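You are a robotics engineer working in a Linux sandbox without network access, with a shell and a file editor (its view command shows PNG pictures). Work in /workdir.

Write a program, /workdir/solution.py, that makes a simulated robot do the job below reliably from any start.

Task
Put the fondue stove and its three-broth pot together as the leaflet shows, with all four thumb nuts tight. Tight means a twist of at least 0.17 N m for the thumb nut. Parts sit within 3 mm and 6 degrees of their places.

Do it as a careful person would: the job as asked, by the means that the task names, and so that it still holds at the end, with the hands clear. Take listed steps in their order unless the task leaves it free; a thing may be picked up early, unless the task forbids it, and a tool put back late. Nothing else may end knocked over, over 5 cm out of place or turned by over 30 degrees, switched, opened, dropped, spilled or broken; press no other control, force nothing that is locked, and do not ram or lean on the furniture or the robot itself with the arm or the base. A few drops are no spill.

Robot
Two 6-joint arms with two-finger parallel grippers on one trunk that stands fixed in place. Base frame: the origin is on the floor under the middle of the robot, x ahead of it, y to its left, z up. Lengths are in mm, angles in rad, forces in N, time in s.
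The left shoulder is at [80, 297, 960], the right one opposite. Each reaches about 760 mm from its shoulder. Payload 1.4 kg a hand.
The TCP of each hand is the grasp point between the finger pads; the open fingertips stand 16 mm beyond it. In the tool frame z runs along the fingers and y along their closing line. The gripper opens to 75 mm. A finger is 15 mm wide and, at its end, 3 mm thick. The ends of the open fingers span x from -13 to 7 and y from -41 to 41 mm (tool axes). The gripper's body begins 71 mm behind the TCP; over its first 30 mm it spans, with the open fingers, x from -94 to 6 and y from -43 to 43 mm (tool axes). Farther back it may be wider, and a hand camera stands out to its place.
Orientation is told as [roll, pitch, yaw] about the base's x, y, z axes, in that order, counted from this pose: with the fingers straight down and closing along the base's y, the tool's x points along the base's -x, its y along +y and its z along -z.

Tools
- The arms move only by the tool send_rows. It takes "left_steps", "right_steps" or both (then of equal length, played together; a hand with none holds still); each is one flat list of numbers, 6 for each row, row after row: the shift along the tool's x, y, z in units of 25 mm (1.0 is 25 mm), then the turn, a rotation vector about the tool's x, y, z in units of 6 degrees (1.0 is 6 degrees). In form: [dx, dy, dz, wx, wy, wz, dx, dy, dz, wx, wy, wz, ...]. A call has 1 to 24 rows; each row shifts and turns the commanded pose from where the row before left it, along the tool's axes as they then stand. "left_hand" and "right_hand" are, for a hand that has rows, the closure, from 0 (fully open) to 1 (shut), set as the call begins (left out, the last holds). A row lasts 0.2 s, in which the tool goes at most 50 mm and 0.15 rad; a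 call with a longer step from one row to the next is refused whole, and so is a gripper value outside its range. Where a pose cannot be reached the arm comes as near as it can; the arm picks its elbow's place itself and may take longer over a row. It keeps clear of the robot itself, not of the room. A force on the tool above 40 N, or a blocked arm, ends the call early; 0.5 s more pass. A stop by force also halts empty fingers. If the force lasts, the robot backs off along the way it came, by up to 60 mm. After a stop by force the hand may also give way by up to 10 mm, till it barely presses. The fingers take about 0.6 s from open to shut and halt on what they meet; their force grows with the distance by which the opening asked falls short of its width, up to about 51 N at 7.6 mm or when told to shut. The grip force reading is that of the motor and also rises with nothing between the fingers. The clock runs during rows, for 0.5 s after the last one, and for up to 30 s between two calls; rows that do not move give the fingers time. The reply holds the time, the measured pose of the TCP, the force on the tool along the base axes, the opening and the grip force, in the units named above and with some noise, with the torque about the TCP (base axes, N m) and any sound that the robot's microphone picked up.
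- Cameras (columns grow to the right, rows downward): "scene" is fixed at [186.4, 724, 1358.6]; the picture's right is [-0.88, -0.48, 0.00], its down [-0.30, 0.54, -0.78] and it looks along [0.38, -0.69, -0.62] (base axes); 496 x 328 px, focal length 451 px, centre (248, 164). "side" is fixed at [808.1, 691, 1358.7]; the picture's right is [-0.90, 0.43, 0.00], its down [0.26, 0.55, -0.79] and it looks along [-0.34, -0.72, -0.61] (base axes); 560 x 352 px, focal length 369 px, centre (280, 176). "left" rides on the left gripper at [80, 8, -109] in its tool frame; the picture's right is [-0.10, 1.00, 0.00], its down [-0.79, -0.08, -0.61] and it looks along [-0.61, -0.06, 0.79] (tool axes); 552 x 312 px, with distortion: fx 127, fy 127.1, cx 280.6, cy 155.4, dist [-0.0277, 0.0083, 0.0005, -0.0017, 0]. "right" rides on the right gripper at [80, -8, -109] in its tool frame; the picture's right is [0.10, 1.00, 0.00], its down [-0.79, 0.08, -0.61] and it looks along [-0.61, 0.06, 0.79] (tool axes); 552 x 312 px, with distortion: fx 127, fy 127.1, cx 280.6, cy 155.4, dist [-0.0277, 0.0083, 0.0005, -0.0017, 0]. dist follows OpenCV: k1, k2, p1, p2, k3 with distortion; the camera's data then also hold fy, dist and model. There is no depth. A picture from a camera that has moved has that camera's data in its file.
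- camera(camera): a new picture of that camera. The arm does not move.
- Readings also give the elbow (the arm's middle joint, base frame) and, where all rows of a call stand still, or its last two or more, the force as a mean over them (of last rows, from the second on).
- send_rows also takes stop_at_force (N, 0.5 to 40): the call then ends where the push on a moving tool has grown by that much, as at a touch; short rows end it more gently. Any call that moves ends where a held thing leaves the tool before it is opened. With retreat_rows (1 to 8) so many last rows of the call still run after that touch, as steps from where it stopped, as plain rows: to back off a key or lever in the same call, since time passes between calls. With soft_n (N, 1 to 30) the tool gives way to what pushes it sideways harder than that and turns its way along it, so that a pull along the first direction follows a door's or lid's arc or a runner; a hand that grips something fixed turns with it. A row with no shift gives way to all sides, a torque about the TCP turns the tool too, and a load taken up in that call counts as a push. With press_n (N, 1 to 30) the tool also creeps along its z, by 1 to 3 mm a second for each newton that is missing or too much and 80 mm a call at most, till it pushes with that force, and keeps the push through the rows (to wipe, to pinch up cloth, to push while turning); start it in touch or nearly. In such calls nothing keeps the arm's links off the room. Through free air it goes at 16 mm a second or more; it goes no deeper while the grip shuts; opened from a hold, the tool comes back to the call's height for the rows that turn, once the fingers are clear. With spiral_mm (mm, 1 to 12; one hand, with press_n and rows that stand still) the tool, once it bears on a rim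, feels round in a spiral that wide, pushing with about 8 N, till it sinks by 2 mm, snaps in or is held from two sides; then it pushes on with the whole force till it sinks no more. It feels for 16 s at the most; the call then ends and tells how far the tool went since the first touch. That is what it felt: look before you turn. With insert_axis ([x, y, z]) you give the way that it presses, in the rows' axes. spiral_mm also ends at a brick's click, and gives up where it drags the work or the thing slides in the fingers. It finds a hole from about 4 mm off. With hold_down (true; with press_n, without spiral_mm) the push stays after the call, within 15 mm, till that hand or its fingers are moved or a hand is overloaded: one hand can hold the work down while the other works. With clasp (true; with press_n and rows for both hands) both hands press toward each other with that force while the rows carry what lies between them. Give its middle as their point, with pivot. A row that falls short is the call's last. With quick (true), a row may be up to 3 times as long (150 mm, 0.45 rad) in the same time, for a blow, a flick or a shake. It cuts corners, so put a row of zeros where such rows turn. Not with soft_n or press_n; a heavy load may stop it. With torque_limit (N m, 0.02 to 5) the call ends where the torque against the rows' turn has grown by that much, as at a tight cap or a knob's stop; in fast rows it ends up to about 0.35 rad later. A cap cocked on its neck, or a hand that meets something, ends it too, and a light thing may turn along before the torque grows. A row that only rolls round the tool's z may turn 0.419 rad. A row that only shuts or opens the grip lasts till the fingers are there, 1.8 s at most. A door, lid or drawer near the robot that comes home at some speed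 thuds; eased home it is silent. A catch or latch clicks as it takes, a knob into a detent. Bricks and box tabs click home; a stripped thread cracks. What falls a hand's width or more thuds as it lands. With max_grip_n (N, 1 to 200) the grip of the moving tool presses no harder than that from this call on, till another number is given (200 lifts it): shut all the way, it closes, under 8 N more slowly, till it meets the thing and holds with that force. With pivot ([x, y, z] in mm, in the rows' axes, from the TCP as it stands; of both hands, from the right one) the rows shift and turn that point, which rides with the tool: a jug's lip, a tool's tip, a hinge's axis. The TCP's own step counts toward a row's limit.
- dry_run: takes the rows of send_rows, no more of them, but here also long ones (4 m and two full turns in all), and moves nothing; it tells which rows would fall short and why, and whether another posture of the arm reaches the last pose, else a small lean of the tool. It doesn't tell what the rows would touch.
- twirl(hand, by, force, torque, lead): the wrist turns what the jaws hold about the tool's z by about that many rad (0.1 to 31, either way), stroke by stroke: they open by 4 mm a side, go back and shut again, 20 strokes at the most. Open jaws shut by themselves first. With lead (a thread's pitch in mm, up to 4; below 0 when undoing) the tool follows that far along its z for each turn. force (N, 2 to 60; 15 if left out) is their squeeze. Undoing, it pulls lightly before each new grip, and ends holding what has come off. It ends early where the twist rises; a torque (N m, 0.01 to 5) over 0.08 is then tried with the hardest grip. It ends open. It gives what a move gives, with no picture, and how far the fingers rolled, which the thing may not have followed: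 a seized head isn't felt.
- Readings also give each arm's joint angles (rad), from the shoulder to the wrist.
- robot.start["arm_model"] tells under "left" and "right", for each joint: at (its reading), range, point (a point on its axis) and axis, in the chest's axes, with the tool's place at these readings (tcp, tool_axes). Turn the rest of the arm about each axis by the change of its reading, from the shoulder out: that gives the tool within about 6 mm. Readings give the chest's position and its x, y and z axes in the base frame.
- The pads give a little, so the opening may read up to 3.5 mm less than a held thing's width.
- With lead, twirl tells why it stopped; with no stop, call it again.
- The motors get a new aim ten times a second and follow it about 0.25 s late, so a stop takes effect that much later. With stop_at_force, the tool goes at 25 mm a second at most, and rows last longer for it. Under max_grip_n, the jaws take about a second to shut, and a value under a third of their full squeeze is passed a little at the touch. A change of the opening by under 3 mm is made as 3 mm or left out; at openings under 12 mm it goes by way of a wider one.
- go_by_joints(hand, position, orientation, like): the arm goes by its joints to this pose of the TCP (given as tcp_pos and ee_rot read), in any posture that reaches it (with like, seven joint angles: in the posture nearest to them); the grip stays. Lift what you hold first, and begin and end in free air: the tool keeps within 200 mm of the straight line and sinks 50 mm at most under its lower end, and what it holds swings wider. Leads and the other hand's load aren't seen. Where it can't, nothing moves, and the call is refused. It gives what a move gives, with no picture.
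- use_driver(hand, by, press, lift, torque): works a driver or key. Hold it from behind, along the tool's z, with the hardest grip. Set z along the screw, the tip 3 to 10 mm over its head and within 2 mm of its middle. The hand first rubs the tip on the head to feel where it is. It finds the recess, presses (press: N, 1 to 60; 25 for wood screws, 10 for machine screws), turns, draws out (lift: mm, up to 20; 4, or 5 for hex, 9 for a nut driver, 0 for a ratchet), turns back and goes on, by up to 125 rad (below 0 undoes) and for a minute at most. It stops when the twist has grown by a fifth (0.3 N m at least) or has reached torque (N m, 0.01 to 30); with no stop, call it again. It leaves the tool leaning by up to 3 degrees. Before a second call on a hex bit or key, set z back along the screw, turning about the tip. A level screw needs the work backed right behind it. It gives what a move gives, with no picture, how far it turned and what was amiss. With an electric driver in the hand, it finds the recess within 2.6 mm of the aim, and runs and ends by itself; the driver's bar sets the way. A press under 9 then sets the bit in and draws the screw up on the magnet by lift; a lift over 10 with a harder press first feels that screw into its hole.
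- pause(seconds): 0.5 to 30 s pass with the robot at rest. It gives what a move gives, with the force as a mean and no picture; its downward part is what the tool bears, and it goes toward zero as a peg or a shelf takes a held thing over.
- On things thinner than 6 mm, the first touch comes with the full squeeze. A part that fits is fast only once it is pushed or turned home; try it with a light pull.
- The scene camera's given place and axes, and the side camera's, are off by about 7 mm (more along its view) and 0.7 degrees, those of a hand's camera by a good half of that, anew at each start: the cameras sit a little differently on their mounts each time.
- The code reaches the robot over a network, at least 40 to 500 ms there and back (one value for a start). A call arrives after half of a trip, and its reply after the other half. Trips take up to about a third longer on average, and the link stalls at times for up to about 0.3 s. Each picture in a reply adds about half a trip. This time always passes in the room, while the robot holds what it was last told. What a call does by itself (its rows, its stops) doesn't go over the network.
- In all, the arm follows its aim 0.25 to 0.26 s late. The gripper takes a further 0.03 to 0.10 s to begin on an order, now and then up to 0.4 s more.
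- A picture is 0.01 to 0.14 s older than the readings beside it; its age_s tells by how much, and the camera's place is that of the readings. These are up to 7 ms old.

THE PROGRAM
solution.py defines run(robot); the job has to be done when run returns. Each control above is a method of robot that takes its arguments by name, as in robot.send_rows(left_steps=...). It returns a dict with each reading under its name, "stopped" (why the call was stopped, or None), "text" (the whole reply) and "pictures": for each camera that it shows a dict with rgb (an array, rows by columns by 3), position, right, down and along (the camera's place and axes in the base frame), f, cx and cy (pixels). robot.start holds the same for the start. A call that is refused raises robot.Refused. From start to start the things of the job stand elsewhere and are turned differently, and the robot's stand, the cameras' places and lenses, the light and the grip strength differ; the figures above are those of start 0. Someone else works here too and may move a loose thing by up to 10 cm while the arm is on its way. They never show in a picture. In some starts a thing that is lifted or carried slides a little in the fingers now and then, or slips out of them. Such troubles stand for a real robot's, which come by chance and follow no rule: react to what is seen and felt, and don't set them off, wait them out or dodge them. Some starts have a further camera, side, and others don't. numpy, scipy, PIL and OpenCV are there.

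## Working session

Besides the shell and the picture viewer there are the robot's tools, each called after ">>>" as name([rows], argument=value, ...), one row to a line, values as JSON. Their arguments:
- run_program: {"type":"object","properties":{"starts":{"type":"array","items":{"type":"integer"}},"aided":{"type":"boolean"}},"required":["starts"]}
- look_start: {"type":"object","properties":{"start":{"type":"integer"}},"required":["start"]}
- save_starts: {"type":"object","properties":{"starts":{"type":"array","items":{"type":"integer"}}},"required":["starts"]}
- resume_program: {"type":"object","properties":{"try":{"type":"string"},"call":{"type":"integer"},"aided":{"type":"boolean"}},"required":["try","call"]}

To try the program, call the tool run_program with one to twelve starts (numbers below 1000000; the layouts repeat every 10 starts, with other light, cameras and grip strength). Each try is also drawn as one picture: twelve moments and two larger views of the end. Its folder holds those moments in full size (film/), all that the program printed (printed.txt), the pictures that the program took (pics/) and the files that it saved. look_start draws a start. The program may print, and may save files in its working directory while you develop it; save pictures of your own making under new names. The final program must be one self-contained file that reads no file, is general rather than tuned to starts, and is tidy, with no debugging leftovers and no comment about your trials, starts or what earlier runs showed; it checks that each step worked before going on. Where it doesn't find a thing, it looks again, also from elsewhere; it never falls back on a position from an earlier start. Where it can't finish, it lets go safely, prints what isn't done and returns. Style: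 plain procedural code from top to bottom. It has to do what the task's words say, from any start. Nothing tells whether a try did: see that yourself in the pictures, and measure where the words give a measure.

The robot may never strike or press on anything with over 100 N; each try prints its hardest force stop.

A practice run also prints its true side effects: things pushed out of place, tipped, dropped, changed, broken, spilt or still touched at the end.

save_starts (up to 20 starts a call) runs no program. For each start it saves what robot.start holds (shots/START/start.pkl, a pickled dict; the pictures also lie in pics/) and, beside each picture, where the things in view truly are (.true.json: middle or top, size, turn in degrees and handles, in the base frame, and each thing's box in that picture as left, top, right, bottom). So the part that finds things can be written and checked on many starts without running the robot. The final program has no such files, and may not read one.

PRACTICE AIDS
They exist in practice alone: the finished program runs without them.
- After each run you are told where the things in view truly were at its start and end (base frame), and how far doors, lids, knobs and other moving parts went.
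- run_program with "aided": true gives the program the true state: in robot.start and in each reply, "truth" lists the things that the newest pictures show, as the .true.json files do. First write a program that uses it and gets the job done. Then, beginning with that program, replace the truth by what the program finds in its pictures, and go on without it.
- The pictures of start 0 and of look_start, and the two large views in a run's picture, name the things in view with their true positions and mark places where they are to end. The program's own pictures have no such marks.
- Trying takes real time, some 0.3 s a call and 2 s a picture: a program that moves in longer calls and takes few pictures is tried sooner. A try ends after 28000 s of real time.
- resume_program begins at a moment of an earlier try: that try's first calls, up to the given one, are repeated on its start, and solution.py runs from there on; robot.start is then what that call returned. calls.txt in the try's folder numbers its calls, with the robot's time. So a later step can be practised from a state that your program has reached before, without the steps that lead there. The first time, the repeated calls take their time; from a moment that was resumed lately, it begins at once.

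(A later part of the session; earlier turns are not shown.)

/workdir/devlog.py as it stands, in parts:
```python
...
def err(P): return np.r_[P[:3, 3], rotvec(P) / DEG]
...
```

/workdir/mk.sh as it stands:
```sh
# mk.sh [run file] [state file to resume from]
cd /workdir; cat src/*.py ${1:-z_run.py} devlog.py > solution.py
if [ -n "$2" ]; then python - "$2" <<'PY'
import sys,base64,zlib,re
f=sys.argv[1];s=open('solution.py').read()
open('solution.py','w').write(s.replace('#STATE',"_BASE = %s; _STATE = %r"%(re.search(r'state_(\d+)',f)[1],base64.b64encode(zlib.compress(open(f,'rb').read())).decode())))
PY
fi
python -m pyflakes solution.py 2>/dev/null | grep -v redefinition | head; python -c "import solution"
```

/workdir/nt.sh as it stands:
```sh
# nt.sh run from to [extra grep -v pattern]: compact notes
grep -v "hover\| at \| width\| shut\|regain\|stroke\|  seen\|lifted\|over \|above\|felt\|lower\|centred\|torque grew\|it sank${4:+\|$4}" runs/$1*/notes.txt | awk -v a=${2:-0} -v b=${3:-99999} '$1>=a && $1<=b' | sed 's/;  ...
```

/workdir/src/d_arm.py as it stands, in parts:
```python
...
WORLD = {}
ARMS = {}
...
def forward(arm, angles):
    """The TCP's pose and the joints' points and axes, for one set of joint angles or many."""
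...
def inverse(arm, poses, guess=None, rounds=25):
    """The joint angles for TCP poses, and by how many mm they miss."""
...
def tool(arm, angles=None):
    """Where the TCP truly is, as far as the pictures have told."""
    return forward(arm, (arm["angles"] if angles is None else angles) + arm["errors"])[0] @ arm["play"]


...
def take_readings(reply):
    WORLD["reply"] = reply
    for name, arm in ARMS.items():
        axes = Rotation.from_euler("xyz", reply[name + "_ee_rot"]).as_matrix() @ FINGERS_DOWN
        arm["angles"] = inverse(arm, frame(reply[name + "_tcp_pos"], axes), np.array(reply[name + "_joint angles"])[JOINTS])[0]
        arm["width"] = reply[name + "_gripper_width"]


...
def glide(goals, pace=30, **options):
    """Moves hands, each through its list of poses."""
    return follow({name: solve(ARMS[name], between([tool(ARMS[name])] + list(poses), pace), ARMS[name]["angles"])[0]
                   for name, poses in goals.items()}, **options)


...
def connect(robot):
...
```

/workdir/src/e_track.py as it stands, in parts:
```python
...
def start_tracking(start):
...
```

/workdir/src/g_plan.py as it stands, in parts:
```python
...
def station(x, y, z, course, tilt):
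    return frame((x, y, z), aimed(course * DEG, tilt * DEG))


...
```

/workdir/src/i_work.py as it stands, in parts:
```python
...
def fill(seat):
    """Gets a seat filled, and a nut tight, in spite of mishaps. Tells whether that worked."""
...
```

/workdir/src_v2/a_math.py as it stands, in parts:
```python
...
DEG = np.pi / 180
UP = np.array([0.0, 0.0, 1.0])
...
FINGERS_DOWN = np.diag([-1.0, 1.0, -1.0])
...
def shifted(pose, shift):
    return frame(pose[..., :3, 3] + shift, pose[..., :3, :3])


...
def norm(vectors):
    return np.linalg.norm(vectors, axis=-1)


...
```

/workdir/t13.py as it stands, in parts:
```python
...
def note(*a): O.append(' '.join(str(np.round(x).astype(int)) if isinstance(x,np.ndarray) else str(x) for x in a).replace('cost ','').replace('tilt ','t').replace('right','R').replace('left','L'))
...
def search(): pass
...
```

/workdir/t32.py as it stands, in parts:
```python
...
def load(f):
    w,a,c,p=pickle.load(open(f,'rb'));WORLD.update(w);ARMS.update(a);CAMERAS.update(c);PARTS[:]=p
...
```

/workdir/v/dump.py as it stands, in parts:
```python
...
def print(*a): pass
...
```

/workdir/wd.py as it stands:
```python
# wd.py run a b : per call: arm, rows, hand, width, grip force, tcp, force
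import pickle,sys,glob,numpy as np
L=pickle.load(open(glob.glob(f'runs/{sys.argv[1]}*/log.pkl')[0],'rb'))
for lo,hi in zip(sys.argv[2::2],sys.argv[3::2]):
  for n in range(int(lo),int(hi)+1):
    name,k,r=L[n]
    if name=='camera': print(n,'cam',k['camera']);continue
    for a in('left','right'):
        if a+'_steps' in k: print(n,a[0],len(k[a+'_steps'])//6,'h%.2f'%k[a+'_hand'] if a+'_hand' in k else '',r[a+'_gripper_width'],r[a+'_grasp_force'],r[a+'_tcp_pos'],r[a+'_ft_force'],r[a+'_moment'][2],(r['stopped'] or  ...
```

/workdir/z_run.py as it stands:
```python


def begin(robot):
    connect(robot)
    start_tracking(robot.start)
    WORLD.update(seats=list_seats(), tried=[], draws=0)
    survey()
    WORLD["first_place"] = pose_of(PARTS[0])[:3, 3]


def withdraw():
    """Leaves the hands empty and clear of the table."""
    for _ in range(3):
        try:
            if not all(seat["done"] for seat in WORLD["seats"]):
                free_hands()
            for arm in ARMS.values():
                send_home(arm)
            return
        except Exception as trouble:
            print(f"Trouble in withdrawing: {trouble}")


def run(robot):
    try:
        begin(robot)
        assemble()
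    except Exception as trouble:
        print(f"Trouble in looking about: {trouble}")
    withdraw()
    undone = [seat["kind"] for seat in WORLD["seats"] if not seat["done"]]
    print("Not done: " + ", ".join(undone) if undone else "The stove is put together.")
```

```bash
cd /workdir; cat x2.py | head -40; cat show.py; cat dev.py | head -60; ls runs | tail -15; cat /tmp/d1.txt /tmp/d2.txt | tail -5; ls /tmp/free*.pkl
```

```text
def truth_of(word):
    T = next((r["truth"] for n, k, r in _LOG[::-1] if r.get("truth")), [])
    return [(np.round(t["centre"]).tolist(), round(t.get("tilt", 0))) for t in T if word in t["name"]]

def curve(nut):
    for rep in range(4):
        WORLD["tried"].clear(); plan = best_strokes(nut); arm, grip, name = plan["arm"], plan["grip"], plan["arm"]["name"]
        travel(arm, shifted(pose_of(nut) @ grip, UP * 30), 38)
        look_at_stove(arm, 2)
        glide({name: [pose_of(nut) @ upright(0, 0, 1.5) @ grip]}, pace=10); settle(arm, pose_of(nut) @ upright(0, 0, 1.5) @ grip, 1.5, 2)
        set_jaws(arm, 0); before = tool(arm); poses = arc(nut, grip, 0, plan["span"], 12 * DEG); out = [f"0:{WORLD['reply'][name + '_moment'][2]:.2f}"]
        for pose in poses:
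            glide({name: [pose]}, pace=12, free=False)
            r = WORLD["robot"].pause(seconds=0.5)
            out.append(f"{-gap(tool(arm), before)[5] / DEG:.0f}:{r[name + '_moment'][2]:.2f}" + ("!" + (r["text"] + WORLD["reply"]["text"]).split("crack")[0][-20:] if "crack" in r["text"] + WORLD["reply"]["text"] else ""))
        set_jaws(arm, 38); r = WORLD["robot"].pause(seconds=0.5)
        note("CURVE", " ".join(out), "open", r[name + "_moment"][2])
        rise(arm, 30); look_at_stove(arm, 6)
        note(" after", err(pose_of(PARTS[0]))[[0, 1, 5]], err(nut["offset"])[:3])

def flip(nut):
    holds = HOLDS["nut"]; picks = pick_costs(nut, holds); plans = []
    for spot in free_spots(nut, 25, lambda s: stretch_cost(s, picks, 450))[:4]:
        for lean in (125, 135, 145):
          for k, t in enumerate(TILTS):
            if t < 44 * DEG: continue
            rel = frame((0, 0, TABLE + 19), rot((0, lean * DEG, 0))) @ frame((0, 0, -6.5))
            goals = np.array([upright(*spot, c) @ rel for c in COURSES])
            for name, arm in ARMS.items():
                cost = pose_costs(arm, goals @ holds[0, k, 0], 42, known_parts(nut), nut, 45); c = picks[name][:, k, 0].argmin()
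                plans.append(dict(cost=cost.min() + picks[name][c, k, 0] - lean / 10, part=nut, arm=arm, grip=holds[c, k, 0], goal=goals[cost.argmin()] @ upright(0, 0, 0, -COURSES[c]), lean=lean))
    plan = cheapest(plans); arm = plan["arm"]; note("flip", plan["cost"], plan["lean"])
    pick(plan); travel(arm, held_at(nut, plan["goal"], 30)); glide({arm["name"]: [held_at(nut, plan["goal"], 2)]}, pace=10)
    set_jaws(arm, 42); free_hands(); note("TRUTH", truth_of("nut"))

def only(part, seat):
    others = [p for p in named(part["kind"]) if p is not part and not p["seat"]]
    for p in others: p["seat"] = {"x": 1}
    done = fill(seat)
    for p in others: p["seat"] = None
# show.py run scale cols n[:l,t,r,b] ...   overlays of the believed scene on the pictures of calls n (crop in the turned picture); n- = no overlay
exec(open('dev.py').read())
run,s,cols=sys.argv[1],float(sys.argv[2]),int(sys.argv[3]);run=os.path.basename(glob.glob(f'runs/{run}*')[0])
L=loadlog(run);S=pickle.load(open(f'runs/{run}/seen.pkl','rb'));ims=[];crop=None
def logged(n):
    v=make_view(next(iter(L[n][2]['pictures'].values())));v['pose']=S[n]['pose']
    return v,[dict(kind=k,pose=P,shape=SHAPES[k] if k!='finger' else FINGERS[1 if y>0 else -1]) for k,P,_,_,y in S[n]['things']]
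for a in sys.argv[4:]:
    a,_,c=a.partition(':');n=max(k for k in S if k<=int(a.rstrip('-')));crop=[int(int(x)*s) for x in c.split(',')] if c else crop
    v,T=logged(n);im=draw(v,None if a[-1]=='-' else T,s)
    if crop: im=im[crop[1]:crop[3],crop[0]:crop[2]].copy()
    cv2.putText(im,str(n),(3,14),0,.5,(0,255,255));ims.append(im)
grid(ims,cols)
import pickle,glob,json,sys,time,os
SRC=sorted(glob.glob('/workdir/src/*.py'))
for f in SRC: exec(compile(open(f).read(),f,'exec'))
np.set_printoptions(precision=2,suppress=True,linewidth=170)
NAMES={'steel drip dish':'dish','black burner cup':'cup','blue fuel tin':'tin','brass flame cover':'cover','snuffer lid':'snuffer','wooden leg':'leg','black support ring':'ring','red enamel pot':'pot','three-way divider':'divider','splash guard':'guard','thumb nut':'nut'}
BASES=[(551,-50),(601,0),(651,0),(651,-100),(601,-100),(601,-150),(501,-50),(601,-50),(601,-50),(501,-100)]
def truth(i):
    T=[('base',upright(*BASES[i%10],TABLE))]
    for f in sorted(glob.glob(f'shots/{i%10}/pics/*.true.json')+glob.glob(f'shots/{i%10+10}/pics/*.true.json')):
        for t in json.load(open(f))['things']:
            k=NAMES[t['name']];P=upright(*t['centre'][:2],TABLE,t['yaw']*DEG)
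            if k=='divider': P=P@upright(0,-16.5,0,np.pi/2)
            if not any(kk==k and norm(PP[:3,3]-P[:3,3])<5 for kk,PP in T): T.append((k,P))
    return T
def draw(view,things=None,s=2,flip=True):
    im=cv2.resize(np.clip(view['rgb'],0,255).astype(np.uint8)[...,::-1],None,fx=s,fy=s,interpolation=cv2.INTER_CUBIC)
    if things:
        e=expected_edges(view,things,range(len(things)))
        for p in e['pixel']: cv2.circle(im,tuple(int(round(x*16)) for x in (p+.5)*s-.5),10 if s<4 else 16,(0,255,0),-1,cv2.LINE_AA,4)
    return im[::-1,::-1].copy() if flip and view['focal'][0]<200 else im
def grid(ims,cols,out='v/m.png'):
    h=max(i.shape[0] for i in ims);w=max(i.shape[1] for i in ims);rows=-(-len(ims)//cols)
    M=np.zeros((h*rows,w*cols,3),np.uint8)
    for k,i in enumerate(ims): M[k//cols*h:k//cols*h+i.shape[0],k%cols*w:k%cols*w+i.shape[1]]=i
    cv2.imwrite(out,M)
def loadlog(run):
    L=pickle.load(open(f'runs/{run}/log.pkl','rb'))
    F={c:sorted(glob.glob(f'runs/{run}/pics/*_{c}.png'),key=lambda f:int(os.path.basename(f).split('_')[0])) for c in('left','right','scene','side')}
    for n,(name,k,r) in enumerate(L):
        for c,p in r.get('pictures',{}).items():
            p['file']=F[c].pop(0)
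            if 'rgb' not in p: p['rgb']=cv2.imread(p['file'])[...,::-1]
    return L
class Replay:
    Refused=RuntimeError
    def __init__(s,L): s.L=L;s.start=L[0][2];s.n=0
    def __getattr__(s,name):
        def f(**k):
            s.n+=1
            if s.n>=len(s.L) or s.L[s.n][0]!=name: raise SystemExit(f'replay ends at {s.n}')
            return s.L[s.n][2]
        return f
def views_of(L):
    """take the views of a log in turn"""
    R=Replay(L);connect(R);start_tracking(R.start);yield None
    for n in range(1,len(L)):
        if L[n][0]=='camera':
            R.n=n-1;v=take_view(L[n][1]['camera']);v['n']=n;yield v
        elif 'left_tcp_pos' in L[n][2]: take_readings(L[n][2])
def scatter(groups,xr,yr,title='',size=200):
    im=np.full((size,size,3),255,np.uint8);f=lambda x,y:(int((x-xr[0])/(xr[1]-xr[0])*size),int(size-(y-yr[0])/(yr[1]-yr[0])*size))
    cv2.line(im,f(xr[0],0),f(xr[1],0),(200,)*3);cv2.line(im,f(0,yr[0]),f(0,yr[1]),(200,)*3);cv2.rectangle(im,(0,0),(size-1,size-1),(0,0,0))
    for X,c in zip(groups,((0,0,255),(255,0,0),(0,160,0),(0,0,0))):
        for x,y in X: cv2.circle(im,f(x,y),1,c,-1)
    cv2.putText(im,title,(3,12),0,.4,(0,0,0));return im
014_start23
014_start24
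014_start26
014_start28
014_start29
015_start30
015_start31
015_start32
015_start33
015_start34
015_start35
015_start36
015_start37
015_start38
015_start39
/tmp/free31.pkl
/tmp/free34.pkl
/tmp/free37.pkl
/tmp/free38.pkl
```

```bash
cd /workdir; cat src/c_see.py
```

```text
# ---------------------------------------------------------------- pictures


def make_view(picture):
    """A picture with its camera's data, and its colours as brightness and two hues."""
    rgb = np.asarray(picture["rgb"], np.float32)
    pose = frame(picture["position"], squared([picture["right"], picture["down"], picture["along"]]))
    soft = cv2.GaussianBlur(rgb, (0, 0), 2)
    plain = (soft.max(2) < 1.35 * soft.min(2)) & (soft.mean(2) > np.median(soft.mean(2))) & (soft.max(2) < 245)
    cast = np.median(soft[plain] / soft[plain].mean(1, keepdims=True), 0) if plain.sum() > 500 else np.ones(3)
    rgb = (rgb / cast).astype(np.float32)
    return {"pose": pose, "told": pose.copy(), "rgb": rgb, "tones": cv2.GaussianBlur(tones(rgb), (0, 0), 0.6),
            "focal": np.array([picture["f"], picture.get("fy", picture["f"])]),
            "centre": np.array([picture["cx"], picture["cy"]]) - 0.5,
            "dist": np.array(picture.get("dist", np.zeros(5)), float),
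            "size": np.array(rgb.shape[1::-1]), "blinds": []}


def tones(rgb):
    red, green, blue = np.moveaxis(np.asarray(rgb, np.float32), -1, 0)
    return np.stack([(red + green + blue) / 3, 1.2 * (red - green), 0.6 * (red + green) - 1.2 * blue], -1)


TONES = tones(COLOURS)


def distort(view, flat):
    k1, k2, p1, p2, k3 = view["dist"]
    x, y = flat[..., 0], flat[..., 1]
    r2 = np.minimum(x * x + y * y, 8.0)
    gain = 1 + r2 * (k1 + r2 * (k2 + r2 * k3))
    return np.stack([x * gain + 2 * p1 * x * y + p2 * (r2 + 2 * x * x),
                     y * gain + p1 * (r2 + 2 * y * y) + 2 * p2 * x * y], -1)


def project(view, points, pose=None):
    """The pixels of points; what lies behind the camera lands far outside the picture."""
    local = apply(inv(view["pose"] if pose is None else pose), points)
    pixels = distort(view, local[..., :2] / np.maximum(local[..., 2:], 1.0)) * view["focal"] + view["centre"]
    return np.where(local[..., 2:] > 5, pixels, -1e4)


def rays(view, pixels):
    seen = (np.asarray(pixels, float) - view["centre"]) / view["focal"]
    flat = seen.copy()
    for _ in range(12):
        flat += 0.6 * (seen - distort(view, flat))
    return unit(np.concatenate([flat, np.ones_like(flat[..., :1])], -1)) @ view["pose"][:3, :3].T


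def within(view, pixels, margin=2.0):
    return np.all((pixels >= margin) & (pixels <= view["size"] - 1 - margin), -1)


def sample(image, pixels):
    shape = pixels.shape[:-1]
    spots = [pixels[..., 1].ravel(), pixels[..., 0].ravel()]
    if image.ndim == 2:
        return ndimage.map_coordinates(image, spots, order=1, mode="nearest").reshape(shape)
    return np.stack([sample(image[..., k], pixels) for k in range(image.shape[2])], -1)


# ---------------------------------------------------------------- what a camera should see


def hit_lathe(solid, origin, directions):
    o = origin - solid["at"]
    r0, z0 = solid["profile"][:-1].T
    r1, z1 = solid["profile"][1:].T
    dx, dy, dz = directions.T[:, :, None]
    level = np.abs(z1 - z0) < 1e-6
    slope = (r1 - r0) / np.where(level, 1.0, z1 - z0)
    radius = r0 + slope * (o[2] - z0)
    a = dx * dx + dy * dy - (slope * dz) ** 2
    b = o[0] * dx + o[1] * dy - radius * slope * dz
    root = np.sqrt(b * b - a * (o[0] ** 2 + o[1] ** 2 - radius ** 2))
    best = np.full(a.shape, np.inf)
    for t in ((-b - root) / a, (-b + root) / a):
        z = o[2] + t * dz
        best = np.where(~level & (t > 1) & (t < best) & ((z - z0) * (z - z1) <= 0), t, best)
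    t = (z0 - o[2]) / dz
    r = np.hypot(o[0] + t * dx, o[1] + t * dy)
    best = np.where(level & (t > 1) & ((r - r0) * (r - r1) <= 0), t, best)
    return best.min(1), solid["looks"][best.argmin(1)]


def hit_block(solid, origin, directions):
    normals, offsets = solid["planes"][:, :3], solid["planes"][:, 3]
    closing = directions @ normals.T
    t = -(normals @ origin + offsets) / closing
    enter = np.where(closing < 0, t, -np.inf).max(1)
    leave = np.where(closing >= 0, t, np.inf).min(1)
    return np.where((enter < leave) & (enter > 1), enter, np.inf), np.full(len(t), solid["looks"][0])


def trace(things, origin, directions):
    """For each ray: how far it goes, the look of what it meets, and which thing that is (-1 for none)."""
    with np.errstate(all="ignore"):
        depth = np.where(directions[:, 2] < -1e-3, (TABLE - 0.3 - origin[2]) / directions[:, 2], np.inf)
        look = np.where(depth < 900, LOOK["table"], LOOK["unknown"])
        owner = np.full(len(directions), -1)
        for k, thing in enumerate(things):
            o, d = apply(inv(thing["pose"]), origin), directions @ thing["pose"][:3, :3]
            for solid in thing["shape"]:
                towards = solid["middle"] - o
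                near = np.flatnonzero(towards @ towards - np.maximum(d @ towards, 0) ** 2 < solid["reach"] ** 2)
                if len(near):
                    t, looks = (hit_lathe if "profile" in solid else hit_block)(solid, o, d[near])
                    first = t < depth[near]
                    near = near[first]
                    depth[near], look[near], owner[near] = t[first], looks[first], k
    return depth, look, owner


def outline(shape, eye, spacing):
    """Points, with their tangents, on all lines of a shape that may show as edges to an eye in its frame."""
    points, tangents = [], []

    def add_line(a, b):
        count = int(np.clip(round(norm(b - a) / spacing), 1, 40))
        points.append(a + np.outer((np.arange(count) + 0.5) / count, b - a))
        tangents.append(np.tile(unit(b - a), (count, 1)))

    for solid in shape:
        if "profile" not in solid:
            for a, b in solid["edges"]:
                add_line(a, b)
            continue
        o = eye - solid["at"]
        for radius, z in solid["circles"]:
            count = int(np.clip(2 * np.pi * radius / spacing, 10, 100))
            angles = np.arange(count) * 2 * np.pi / count
            points.append(solid["at"] + radius * heading(angles) + UP * z)
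            tangents.append(heading(angles + np.pi / 2))
        for (r0, z0), (r1, z1) in zip(solid["profile"][:-1], solid["profile"][1:]):
            if z1 - z0 > 1.5:
                cosine = (r0 + (r1 - r0) / (z1 - z0) * (o[2] - z0)) / max(np.hypot(o[0], o[1]), 1e-6)
                for side in (-1, 1) if abs(cosine) < 1 else ():
                    out = heading(np.arctan2(o[1], o[0]) + side * np.arccos(cosine))
                    add_line(solid["at"] + r0 * out + UP * z0, solid["at"] + r1 * out + UP * z1)
    return np.concatenate(points), np.concatenate(tangents)


def expected_edges(view, things, wanted, pixel_step=2.5):
    """The edges of the wanted things that the view should show, with the change of colour across each."""
    eye, axis = view["pose"][:3, 3], view["pose"][:3, 2]
    local, world, ahead, index = [], [], [], []
    for k in wanted:
        pose = things[k]["pose"]
        spacing = pixel_step * max((pose[:3, 3] - eye) @ axis, 70) / view["focal"][0]
        points, tangents = outline(things[k]["shape"], apply(inv(pose), eye), spacing)
        local.append(points)
        world.append(apply(pose, points))
        ahead.append(tangents @ pose[:3, :3].T)
        index.append(np.full(len(points), k))
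    local, world, ahead, index = map(np.concatenate, (local, world, ahead, index))
    pixels = project(view, world)
    keep = within(view, pixels, 4)
    local, world, ahead, index, pixels = (a[keep] for a in (local, world, ahead, index, pixels))
    along = unit(project(view, world + 0.01 * ahead) - pixels)
    across = unit(np.cross(world - eye, ahead))
    normals = np.stack([-along[:, 1], along[:, 0]], 1)
    scale = np.sum((project(view, world + 0.01 * across) - pixels) * normals, 1) / 0.01
    scale = np.where(np.abs(scale) < 1e-3, 1e-3, scale)
    offsets = np.array([-1.8, -0.01, 0.01, 1.8]) / scale[:, None]
    directions = unit((world - eye)[:, None] + offsets[..., None] * across[:, None])
    depth, look, owner = (a.reshape(-1, 4) for a in
                          trace(list(things) + view["blinds"], eye, directions.reshape(-1, 3)))
    behind = depth[:, 1:3] - norm(world - eye)[:, None]
    visible = (behind.min(1) > -3) & np.any((behind < 3) & (owner[:, 1:3] == index[:, None]), 1)
    visible &= (look[:, 1] != look[:, 2]) & np.all(look != LOOK["blind"], 1)
    change = TONES[look[:, 2]] - TONES[look[:, 1]]
    vague = VAGUE[look[:, 1]] | VAGUE[look[:, 2]]
    visible &= vague | (norm(change) > 15)
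    clear = (look[:, 0] == look[:, 1]) & (look[:, 2] == look[:, 3])
    edges = {"local": local, "world": world, "thing": index, "pixel": pixels, "normal": normals,
             "change": unit(change), "vague": vague, "looks": look[:, 1:3], "slope": across * scale[:, None],
             "outward": (owner[:, 1] == index) * 1.0 - (owner[:, 2] == index),
             "worth": np.where(clear, 1.0, 0.4) * np.where(vague, 0.5, 1.0)}
    return {key: value[visible] for key, value in edges.items()}


def contrast(change, expected, vague):
    """How strongly a change of colour speaks for an edge; it counts most where it goes the expected way."""
    return np.where(vague, 0.7 * norm(change), np.maximum(np.sum(change * expected, -1), 0.55 * norm(change)))


def edge_strength(view, edges, pixels, step=0.75):
    """How well the picture shows each expected edge at the given pixels (edges by trials by 2)."""
    normals = edges["normal"][:, None]
    low, high = sample(view["tones"], pixels - step * normals), sample(view["tones"], pixels + step * normals)
    change = (high - low) / (25 + (high[..., :1] + low[..., :1]).mean(1, keepdims=True) / 2)
    return contrast(change, edges["change"][:, None], edges["vague"][:, None])


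def match_edges(view, edges, reach):
    """Looks across each expected edge for the real one; gives how many pixels off it is and how much that counts."""
    shifts = np.arange(-reach - 0.5, reach + 0.75, 0.5)
    normals = edges["normal"][:, None]
    along = normals[..., ::-1] * [1, -1]
    line = edges["pixel"][:, None] + shifts[:, None] * normals
    strength = sum(edge_strength(view, edges, line + k * along) for k in (-0.8, 0.8)) / 2
    left, middle, right = strength[:, :-2], strength[:, 1:-1], strength[:, 2:]
    peaks = np.where((middle >= left) & (middle > right), np.clip(middle, 0, None), 0)
    best = np.argmax(np.sqrt(peaks) * np.exp(-0.5 * (shifts[1:-1] / reach) ** 2 * 2), 1)
    rows = np.arange(len(best))
    a, b, c = left[rows, best], middle[rows, best], right[rows, best]
    shift = shifts[1:-1][best] + 0.25 * (a - c) / np.minimum(a - 2 * b + c, -1e-6)
    return np.clip(shift, -reach, reach), np.clip((peaks[rows, best] - 0.025) / 0.15, 0, 1) * edges["worth"]
```

```bash
cd /workdir
cat > x3.py <<'E'
def run(robot):
    connect(robot); start_tracking(robot.start)
    arm = ARMS["right"]; name = "right"
    def lag(tag):
        print(tag, round(WORLD["reply"]["t"], 1), (inverse(arm, arm["told"], arm["angles"])[0] - arm["angles"]) / DEG, err(forward(arm, arm["angles"])[0])[:3])
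    def sync(pose):
        e = Rotation.from_matrix(pose[:3, :3] @ FINGERS_DOWN.T).as_euler("xyz")
        r = robot.go_by_joints(hand=name, position=[float(x) for x in pose[:3, 3]], orientation=[float(x) for x in e], like=WORLD["reply"][name + "_joint angles"])
        take_readings(r); arm["told"] = pose; print("   ", r["stopped"], r["text"][:200].replace("\n", "|"))
    A, B = station(430, -200, 980, 10, 22), station(600, -120, 930, 10, 45)
    def ab(tag):
        glide({name: [A]}); glide({name: [B]}); lag(tag)
    ab("base"); ab("base"); ab("base")
    sync(arm["told"]); lag("sync same")
    ab("after")
    take_readings(robot.send_rows(right_steps=[0.4, 0.3, -0.3, 0.5, 0, 0.4])); lag("hidden")
    ab("desynced")
    sync(arm["told"]); lag("sync")
    ab("after"); ab("after")
    sync(shifted(arm["told"], UP * 20)); lag("sync up 20")
    sync(shifted(arm["told"], UP * 2)); lag("sync up 2")
    ab("after")
E
bash mk.sh x3.py
```

```text
(no output)
```

>>> run_program(starts=[21], aided=true)

```text
start 21: the program ran to its end; ended at 45 s after 21 calls; force stops 0; side effects: none; picture: runs/016_start21/film.png
truly, at the start (base frame, mm): steel drip dish middle [706.0, 379.0, 750.0], turned -95.0 degrees; black burner cup middle [435.0, -58.0, 754.0], turned -85.0 degrees; blue fuel tin middle [414.0, 35.0, 759.0], turned -111.0 degrees; brass flame cover middle [425.0, 131.0, 749.0], turned -98.0 degrees; snuffer lid middle [535.0, 259.0, 751.0], turned 82.0 degrees; wooden leg middle [459.0, 360.0, 780.0], turned -118.0 degrees; wooden leg middle [506.0, 407.0, 780.0], turned 105.0 degrees; wooden leg middle [516.0, 141.0, 780.0], turned -1.0 degrees; wooden leg middle [475.0, 202.0, 780.0], turned -37.0 degrees; black support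 ring middle [686.0, 198.0, 745.0], turned -79.0 degrees; red enamel pot middle [641.0, -247.0, 785.0], turned -90.0 degrees; three-way divider middle [398.0, -353.0, 788.0], turned 18.0 degrees; splash guard middle [449.0, -195.0, 751.0], turned -94.0 degrees; thumb nut middle [390.0, 435.0, 746.0], turned -101.0 degrees; thumb nut middle [506.0, 353.0, 746.0], turned 13.0 degrees; thumb nut middle [577.0, 326.0, 746.0], turned 120.0 degrees
truly, at the end (base frame, mm): steel drip dish middle [706.0, 379.0, 750.0], turned -95.0 degrees; black burner cup middle [435.0, -58.0, 754.0], turned -85.0 degrees; blue fuel tin middle [414.0, 35.0, 759.0], turned -111.0 degrees; brass flame cover middle [425.0, 131.0, 749.0], turned -98.0 degrees; snuffer lid middle [535.0, 259.0, 751.0], turned 82.0 degrees; wooden leg middle [459.0, 360.0, 780.0], turned -118.0 degrees; wooden leg middle [506.0, 407.0, 780.0], turned 105.0 degrees; wooden leg middle [516.0, 141.0, 780.0], turned -1.0 degrees; wooden leg middle [475.0, 202.0, 780.0], turned -37.0 degrees; black support ring middle [686.0, 198.0, 745.0], turned -79.0 degrees; red enamel pot middle [641.0, -247.0, 785.0], turned -90.0 degrees; three-way divider middle [398.0, -353.0, 788.0], turned 18.0 degrees; splash guard middle [449.0, -195.0, 751.0], turned -94.0 degrees; thumb nut middle [390.0, 435.0, 746.0], turned -101.0 degrees; thumb nut middle [506.0, 353.0, 746.0], turned 13.0 degrees; thumb nut middle [577.0, 326.0, 746.0], turned 120.0 degrees
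base 5.3 [ 0.   0.2  0.2 -1.1  0.4 -0.2] [ 599.8 -119.8  931.8]
base 10.2 [-0.   0.2 -0.1 -1.   0.4  0.3] [ 598.7 -119.2  929.2]
base 15.2 [-0.   0.2  0.1 -1.2  0.3  0.3] [ 600.1 -118.9  931. ]
    None t: 16.3|left_tcp_pos: [291.5, 268.6, 1032.2]|left_ee_rot: [0.0, -0.007, -0.007]|left_ft_force: [-0.1, -0.4, 0.0]|left_moment: [-0.01, 0.03, -0.03]|left_gripper_width: 75.0|left_grasp_force: 0.1|left_j
sync same 16.3 [ 0.   0.3 -0.3 -0.3  0.4  0.3] [ 601.5 -118.5  930.9]
after 21.2 [ 0.2 -0.   0.3 -1.2  0.7  0.2] [ 601.1 -120.8  929.1]
hidden 22.3 [-1.8  1.4 -3.  -0.1 -3.  -2.6] [ 588.2 -113.7  923.3]
desynced 27.2 [-2.   2.6 -4.3  0.3 -4.  -4.4] [ 595.1 -122.7  928.5]
    None t: 28.3|left_tcp_pos: [291.5, 268.6, 1032.2]|left_ee_rot: [0.0, -0.007, -0.007]|left_ft_force: [-0.2, 0.6, 0.5]|left_moment: [-0.03, 0.0, -0.04]|left_gripper_width: 75.0|left_grasp_force: 0.0|left_joi
sync 28.3 [-0.   0.4 -0.2  0.4 -1.  -0.9] [ 614.3 -130.7  934.4]
after 33.2 [ 0.1  0.1  0.4 -1.2  0.8  0.5] [ 609.8 -117.8  934.2]
after 38.2 [-0.1  0.2  0.  -0.9  0.5  0.4] [ 600.8 -117.1  930.6]
    None t: 39.3|left_tcp_pos: [291.5, 268.5, 1032.2]|left_ee_rot: [0.0, -0.007, -0.007]|left_ft_force: [0.3, 0.2, -0.4]|left_moment: [0.02, 0.0, 0.01]|left_gripper_width: 75.0|left_grasp_force: 0.1|left_joint
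sync up 20 39.3 [-0.  -0.2 -0.1  1.3  0.5  0.4] [ 607.4 -114.8  950.9]
    None t: 40.3|left_tcp_pos: [291.5, 268.5, 1032.2]|left_ee_rot: [0.0, -0.007, -0.007]|left_ft_force: [0.0, 0.9, 0.0]|left_moment: [-0.04, -0.01, -0.06]|left_gripper_width: 75.0|left_grasp_force: 0.0|left_jo
sync up 2 40.3 [ 0.1 -0.3 -0.1  0.6  0.5  0.5] [ 605.6 -116.6  950.9]
after 45.2 [ 0.1  0.3 -0.2 -0.6  0.6  0.5] [ 600.4 -118.7  930.6]
DEV calls 22 pics 0 real 20 cpu 0
```

```bash
cd /workdir
ls runs/015_start38 | head -40; cat runs/015_start38/printed.txt | tail -22 | cut -c1-200; python - <<'E'
import pickle,glob,re,collections
C=collections.Counter()
for f in sorted(glob.glob('runs/015*/log.pkl')):
    L=pickle.load(open(f,'rb'))
    for n,(name,k,r) in enumerate(L):
        if 'spiral_mm' in k:
            t=[l for l in r['text'].split('\n') if not re.match(r'(t|left_\w+|right_\w+|chest \w+|left_joint angles|right_joint angles):',l)]
            C[re.sub(r'-?\d+\.?\d*','N',str(r['stopped'])+' || '+' | '.join(t))[:330]]+=1
for k,v in C.most_common(): print(v,k)
E
```

```text
calls.txt
film
film.png
log.pkl
notes.txt
pics
printed.txt
seen.pkl
solution.py
state_1011.pkl
state_15.pkl
state_158.pkl
state_194.pkl
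state_226.pkl
state_261.pkl
state_297.pkl
state_331.pkl
state_376.pkl
state_420.pkl
state_450.pkl
state_485.pkl
state_675.pkl
state_845.pkl
Trouble with the leg: the leg was not where it had been
Trouble with the nut: a part slipped out of the left hand
Trouble with the nut: a part slipped out of the right hand
Trouble with the nut: the nut doesn't sit in its place
Trouble with the nut: the right hand falls short
Trouble with the nut: a part slipped out of the right hand
Trouble with the nut: no nut is to be seen
Trouble with the nut: no nut is to be seen
Trouble with the nut: no nut is to be seen
Trouble with the nut: no nut is to be seen
Trouble with the nut: no nut is to be seen
Trouble with the nut: no nut is to be seen
Trouble with the nut: no nut is to be seen
Trouble with the nut: no nut is to be seen
Trouble with the nut: no nut is to be seen
Trouble with the nut: no nut is to be seen
Not done: nut, pot, divider, guard
DEV calls 1424 pics 347 real 4605 cpu 569
25 None || left_mean force: [N, N, N] | right_mean force: [N, N, N] | right joints allow a turn about the tool's z of: [N, N] | the right tool went since the first touch: [N, N, N]
24 None || left_mean force: [N, N, N] | right_mean force: [N, N, N] | left joints allow a turn about the tool's z of: [N, N] | the left tool went since the first touch: [N, N, N]
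14 stopped in row N (right hand): it sank and bears again, or is held from two sides; the commanded pose is now the measured one || left_mean force: [N, N, N] | right_mean force: [N, N, N] | right joints allow a turn about the tool's z of: [N, N] | the right tool went since the first touch: [N, N, N] | stopped in row N (right hand)
13 stopped in row N (left hand): it sank and bears again, or is held from two sides; the commanded pose is now the measured one || left_mean force: [N, N, N] | right_mean force: [N, N, N] | left joints allow a turn about the tool's z of: [N, N] | the left tool went since the first touch: [N, N, N] | stopped in row N (left hand): it
4 None || left_mean force: [N, N, N] | right_mean force: [N, N, N] | left joints allow a turn about the tool's z of: [N, N]
3 None || left_mean force: [N, N, N] | right_mean force: [N, N, N] | right joints allow a turn about the tool's z of: [N, N]
```

```bash
cd /workdir; python - <<'E'
import pickle,glob,re,collections,numpy as np
for f in sorted(glob.glob('runs/015*/log.pkl')):
    L=pickle.load(open(f,'rb'));N=[l.split() for l in open(f.replace('log.pkl','notes.txt'))];out=[]
    for n,(name,k,r) in enumerate(L):
        if 'spiral_mm' in k:
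            a='left' if 'left_steps' in k else 'right'
            p=next(x[2] for x in L[n-1::-1] if 't' in x[2] and a+'_tcp_pos' in x[2])
            kind=[w[2] for w in N if len(w)>2 and w[1]=='fit' and int(w[0])<=n][-1]
            m=re.search(r'first touch: \[(.*?)\]',r['text'])
            d=np.array(r[a+'_tcp_pos'])-p[a+'_tcp_pos']
            out.append(f"{kind[:3]}{'S' if r['stopped'] else 'n'} {r['t']-p['t']:.0f}s h{np.hypot(*d[:2]):.0f} z{d[2]:.0f} F{np.linalg.norm(r[a+'_ft_force']):.0f}"+('' if m else '?'))
    print(f[14:16],' | '.join(out))
E
bash nt.sh 015_start38 1011 1060; python wd.py 015_start38 1020 1045
```

```text
30 disn 19s h7 z-13 F10 | disS 10s h1 z-3 F3 | tinn 21s h8 z-21 F5 | covn 20s h12 z-12 F4 | snun 18s h10 z-6 F8 | legn 13s h1 z-82 F5? | legS 14s h5 z-32 F3 | rinn 20s h3 z-21 F10 | nutS 13s h5 z-3 F2 | nutS 8s h0 z-3 F5 | nutS 4s h2 z-4 F5 | potn 19s h6 z-10 F7
31 cupn 18s h1 z-3 F6 | tinS 9s h2 z-21 F2 | legn 13s h1 z-76 F2? | legS 8s h1 z-38 F4 | nutS 11s h2 z-7 F6 | nutS 11s h4 z-3 F6 | nutn 19s h4 z-14 F10
32 
33 disn 19s h4 z-11 F7 | disn 19s h5 z-4 F7 | tinn 21s h5 z-26 F7 | covn 19s h8 z-16 F8 | legn 14s h5 z-56 F3 | legn 16s h1 z-78 F3 | rinn 19s h6 z-21 F7 | nutn 13s h53 z-35 F6? | nutn 19s h5 z-8 F8 | nutS 6s h3 z-7 F4 | potn 19s h4 z-9 F9 | potn 17s h6 z-1 F8
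34 disS 9s h0 z-4 F7 | cupn 19s h3 z-9 F6 | legS 9s h2 z-66 F4 | legn 10s h2 z-68 F5 | rinn 20s h8 z-26 F5 | nutn 18s h5 z-11 F1
35 snun 18s h6 z-1 F7 | rinS 6s h1 z-19 F1 | nutn 19s h4 z-9 F5 | nutS 4s h2 z-4 F4 | nutS 10s h2 z-4 F5
36 disn 20s h3 z-6 F7 | cupn 20s h4 z-4 F3 | cupn 12s h10 z-4 F3 | cupn 18s h7 z1 F4 | cupS 9s h7 z-4 F3 | cupS 6s h4 z-4 F3 | covn 20s h2 z-15 F6 | legS 7s h6 z-46 F3 | legn 14s h0 z-82 F2? | legn 14s h2 z-60 F2? | nutS 9s h1 z-5 F1 | nutS 9s h4 z-5 F5 | nutn 19s h1 z-12 F11 | divn 15s h3 z-30 F4
37 tinn 20s h8 z-29 F10 | legn 11s h2 z-77 F1 | legS 10s h5 z-29 F2 | legn 10s h1 z-71 F2 | nutn 18s h9 z-5 F9
38 disS 10s h2 z-13 F5 | disn 20s h4 z-9 F6 | disn 18s h5 z-1 F3 | cupn 18s h4 z-2 F4 | snun 19s h3 z-7 F6 | legn 13s h1 z-80 F1? | legn 10s h2 z-56 F2 | nutn 18s h4 z-10 F6 | nutS 5s h1 z-5 F2 | nutn 18s h16 z-81 F1
39 disS 10s h4 z-5 F2 | cupn 18s h5 z2 F4 | cupn 19s h7 z5 F5 | cupn 19s h9 z4 F5 | cupn 19s h4 z7 F4 | cupn 18s h4 z-4 F7 | cupn 18s h5 z-2 F8 | cupn 18s h6 z1 F6 | legS 13s h6 z-26 F2 | legS 9s h2 z-38 F1 | legn 14s h2 z-80 F1? | nutS 9s h4 z-8 F4
1011  tight 6.23 nut 0.97/36 [-66.8 67.1 108.9]
1011 fit nut [496.2 -110.2] right cost 1.6 tilt 45 
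1025 STOP  6 (right hand): the held thing left the tool
1025 TROUBLE a part slipped out of the right hand 
1032   find near nut 0.31 [0 0] lean 1
1038   search [('nut', (0.62), [530.0, 60.0, 746.0])]
1038 fit nut [496.1 -111.1] left cost 3.5 tilt 50 
1020 r 3  42.2 0.0 [507.0, 103.9, 755.2] [-1.7, -1.0, 0.8] -0.06 
1021 r 1 h1.00 23.8 52.2 [508.9, 105.2, 755.3] [0.3, 1.0, 2.4] -0.01 
1022 cam right
1023 r 4  23.8 52.9 [508.9, 104.5, 792.7] [1.4, 1.5, -2.2] -0.02 
1024 cam right
1025 r 18  0.0 40.6 [504.9, 83.7, 918.4] [0.6, -0.4, 0.9] -0.01 (right hand): the held thing left the tool;
1026 r 5  0.0 40.8 [504.9, 79.5, 952.7] [-3.9, -4.5, -2.9] 0.02 
1027 r 1 h0.00 74.8 0.0 [504.9, 79.2, 953.1] [1.7, 0.8, 1.6] 0.03 
1028 cam right
1029 r 15 h0.00 74.8 0.1 [477.3, 19.2, 908.8] [2.8, 0.4, 0.5] -0.05 
1030 cam right
1031 r 10 h0.00 74.8 0.2 [438.8, 70.2, 912.5] [-2.4, -3.1, -0.7] 0.07 
1032 cam right
1033 r 20  74.8 0.0 [289.0, -318.1, 1019.9] [-2.1, 0.3, -1.2] -0.04 
1034 l 10 h0.00 74.8 0.1 [390.1, 222.1, 990.8] [0.0, 0.3, 2.3] 0.0 
1035 cam left
1036 l 10  74.8 0.1 [265.7, 420.7, 1025.1] [-1.3, -1.1, -0.8] 0.02 
1037 r 6 h0.00 74.8 0.1 [387.5, -259.7, 999.7] [0.5, 0.0, 1.6] -0.03 
1038 cam right
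1039 r 6  74.8 0.0 [285.7, -317.2, 1018.6] [2.4, 0.0, 0.9] 0.05 
1040 l 24 h0.44 41.8 0.0 [514.2, 74.7, 902.3] [-0.5, 0.7, 1.2] 0.0 
1041 l 5 h0.44 41.8 0.0 [526.9, 68.1, 787.9] [-0.3, 0.3, 1.1] 0.01 
1042 cam left
1043 l 4  41.8 0.1 [527.7, 54.4, 767.5] [-3.8, 0.9, 1.4] -0.04 
1044 cam left
1045 l 3  41.8 0.7 [525.6, 53.8, 758.0] [-1.7, 5.5, 9.0] -0.15 
```

```bash
cd /workdir; awk '$1>=1038 && $1<=1130' runs/015_start38/notes.txt | cut -c1-150 | head -50
```

```text
1038   search [('nut', np.float64(0.62), [530.0, 60.0, 746.0])]
1038 fit nut [496.1 -111.1] left cost 3.5 tilt 50 
1042   regain nut 0.69 0.58
1042  hover nut 0.69/31 [0.7 -7.6 -0.]
1044   regain nut 0.54 0.62
1044  hover nut 0.54/36 [-0.5 0. -0.]
1048  at [-3.4 -0.3 -3.2 0.4 -1.3 -0.7]
1049  width 23.5 53.3
1050   regain nut 0.58 0.64
1050  shut nut 0.58/27 [1.3 0.2 3.6 -0.3 0.8 0.9]
1052   regain nut 0.57 0.48
1052  lifted nut 0.57/16 [1.1 0.2 3.5 -0.3 0.8 0.9] 23.5 [0.9, 0.8, -3.1]
1054   regain nut 0.50 0.54
1054  over nut 0.50/25 base 0.79/103 [-2.7 -2. 15.9 1.4 -1.9 -1.]
1057   regain nut 0.42 0.53
1063   above nut 0.42/23 [-3.2 -8.3 8.9 -0.6 -0.6 -1.5]
1071   regain nut 0.45 0.83
1071   regain base 0.69 0.69
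1071  probe nut 0.83/20 [-6.9 -8.8 -0.3 -9.7 1. -5.3]
1072   felt nut 0.83/20 [-22.4 -6.3 -81.4 -9. 1.6 -5.5]
1073   regain nut 0.35 0.69
1073  spiral nut 0.69/24 [-17.3 -4.5 -80.1 0.7 -13.8 -0.2] base 0.90/107 [565.7 -47.7 -1.4]
1078   regain nut 0.52 0.51
1086   above nut 0.52/28 [-3.3 6.1 3.6 0.1 0.6 0.3]
1092   regain nut 0.56 0.51
1092  probe nut 0.56/31 [1.6 -0.9 -7.7 -0.9 -2.3 0.3]
1096   regain nut 0.15 0.46
1096  left nut 0.46/22 [3.6 -9.8 1.8 -7.2 4.4 -12.9] base 0.91/95 [564.5 -48.7 -2.]
1098   regain nut 0.36 0.75
1098  left nut 0.75/23 [-4.6 1.1 -14.7 -1.6 7.2 -16.5] base 0.91/74 [565.4 -46.5 -1.9]
1100  left nut 1.00/10 [-2.1 0.5 -15.9 -1.1 6.6 -16.5] base 0.77/117 [564.4 -46. -1.8]
1100 TROUBLE the nut doesn't sit in its place 
1100 fit nut [495.3 -110.8] right cost 2.3 tilt 25 
1103  hover nut 0.75/19 [1.3 -1.3 0.]
1105  hover nut 0.81/20 [0.4 -0.2 0.]
1106  at [0.8 0.5 0.4 -0. 0.1 -0.2]
1107  width 24.0 52.9
1108   regain nut 0.48 0.58
1108  shut nut 0.48/11 [-0.8 0.3 -0.6 -0.1 0.1 0.4]
1110   regain nut 0.55 0.65
1110  lifted nut 0.55/30 [-0.8 0.2 -1.3 -0.1 -1.1 0.4] 23.8 [4.4, 2.4, -20.0]
1113 TROUBLE the right hand falls short 
1115 STOP stopped in row 15 (right hand): the held thing left the tool; the commanded pose is now the measured one
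1115 TROUBLE a part slipped out of the right hand 
1122   find near nut 0.24 [0. 0.] lean 5
1128   search [('nut', np.float64(0.39), [406.0, -62.0, 908.0])]
```

```bash
cd /workdir; export OMP_NUM_THREADS=1; python wd.py 015_start38 1051 1072 1106 1113; python show.py 015_start38 1.5 2 1054:100,0,450,312 1057 1071 1073
```

```text
1051 l 14  23.5 52.9 [530.1, 54.2, 909.5] [0.9, 0.8, -3.1] -0.01 
1052 cam left
1053 l 16  23.2 52.8 [485.0, -116.3, 893.9] [-3.5, 4.6, -1.4] -0.06 
1054 cam left
1055 l 3  23.2 53.0 [480.4, -110.3, 884.0] [3.0, -4.2, -0.4] -0.02 
1056 l 2  23.2 53.1 [482.4, -114.4, 888.1] [2.0, -2.9, -2.0] 0.04 
1057 cam left
1058 l 2  23.2 53.4 [487.1, -110.6, 885.1] [0.9, -2.5, 4.1] -0.01 
1059 l 2  23.2 52.8 [480.0, -119.5, 891.1] [3.6, -4.5, -0.7] 0.04 
1060 l 2  23.2 52.9 [486.5, -108.2, 885.0] [1.2, -1.6, 2.2] -0.03 
1061 l 2  23.2 53.2 [480.5, -122.8, 895.3] [3.1, -4.7, 0.1] 0.03 
1062 l 2  23.2 52.5 [483.7, -103.5, 877.8] [1.6, -3.1, 0.1] 0.02 
1063 l 2  23.2 53.4 [479.4, -121.8, 893.2] [2.6, -3.1, 0.5] 0.02 
1064 l 2  23.2 53.1 [485.5, -105.1, 888.3] [1.7, -5.1, -1.2] -0.05 
1065 l 2  23.2 52.8 [479.7, -122.9, 890.1] [-2.9, 4.3, -0.6] 0.0 
1066 l 2  23.2 52.7 [486.9, -108.8, 886.7] [2.7, -2.6, -1.8] -0.02 
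1067 l 2  23.2 53.7 [478.9, -121.0, 887.4] [-3.1, 4.6, -0.9] 0.02 
1068 l 2  23.2 52.6 [487.5, -109.7, 885.9] [2.9, -5.1, -0.2] -0.02 
1069 l 2  23.2 52.7 [477.2, -117.4, 881.7] [0.0, -1.1, 0.8] 0.04 
1070 l 2  23.2 52.6 [478.9, -119.1, 883.3] [-2.7, 4.1, -0.1] -0.01 
1071 cam left
1072 l 2  23.2 53.4 [463.4, -116.9, 802.6] [0.1, 0.2, 0.7] 0.01 
1106 r 3  41.8 0.0 [489.2, -115.5, 851.7] [-0.3, 0.1, 0.2] -0.03 
1107 r 1 h1.00 24.0 52.9 [489.5, -115.2, 851.5] [-2.8, -0.8, 1.3] -0.08 
1108 cam right
1109 r 6  23.8 53.1 [493.1, -119.1, 893.1] [4.4, 2.4, -20.0] -0.26 
1110 cam right
1111 r 8  24.5 53.1 [472.1, -137.4, 887.8] [-3.7, -5.4, -7.4] -0.27 
1112 r 3  23.8 52.8 [460.7, -126.0, 885.7] [-3.9, -5.7, -6.8] 0.03 
1113 r 3  23.5 52.8 [460.5, -122.9, 888.6] [-6.4, -5.4, -6.9] 0.1 
```

View /workdir/v/m.png

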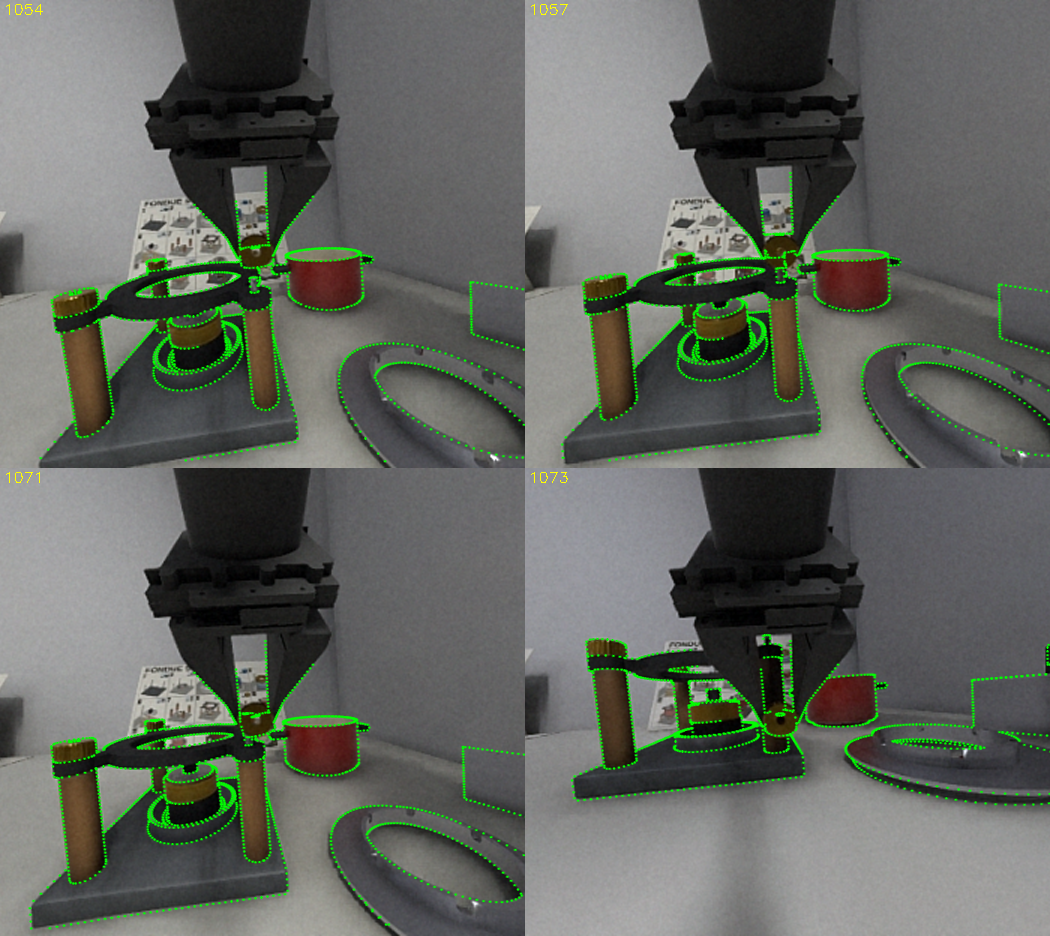

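```bash
cd /workdir; cp -r src src_v3
cat > x3.py <<'E'
def start_afresh(arm):
    name, angles = arm["name"], arm["angles"]
    pose = forward(arm, angles + arm["lag"][0])[0]
    e = Rotation.from_matrix(pose[:3, :3] @ FINGERS_DOWN.T).as_euler("xyz"); r0 = WORLD["reply"]
    try:
        r = WORLD["robot"].go_by_joints(hand=name, position=[float(x) for x in pose[:3, 3]], orientation=[float(x) for x in e], like=r0[name + "_joint angles"])
        take_readings(r); arm.update(told=pose, aim=angles, way=np.zeros(6))
        note("SYNC", f"{r['t'] - r0['t']:.1f}s", np.array(r[name + "_tcp_pos"]) - r0[name + "_tcp_pos"], r0[name + "_ft_force"], r[name + "_ft_force"], r["stopped"])
    except WORLD["robot"].Refused as why:
        note("SYNC refused", str(why)[:200])
        arm["aim"], arm["way"], arm["told"] = arm["angles"], np.zeros(6), forward(arm, arm["angles"])[0]

_sink = sink
def sink(arm, place, depth):
    _sink(arm, place, depth)
    down = [float(x) for x in -tool(arm)[2, :3]]; r0 = WORLD["reply"]; name = arm["name"]
    r = WORLD["robot"].send_rows(**{name + "_steps": [0.0] * 6}, press_n=1, insert_axis=down); take_readings(r)
    note("PRESS", f"{r['t'] - r0['t']:.1f}s", np.array(r[name + "_tcp_pos"]) - r0[name + "_tcp_pos"], r0[name + "_ft_force"], r[name + "_ft_force"], r["stopped"], r["text"].split("right joints allow")[-1][-150:].replace("\n", "|") if "touch" in r["text"] else "")
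    start_afresh(arm)

def assemble():
    seats = WORLD["seats"]
    for seat in [seats[0], seats[1], seats[2], seats[5], seats[8]]:
        seat["done"] = fill(seat)
E
cat z_run.py x3.py > v/x.py; bash mk.sh v/x.py
```

```text
(no output)
```

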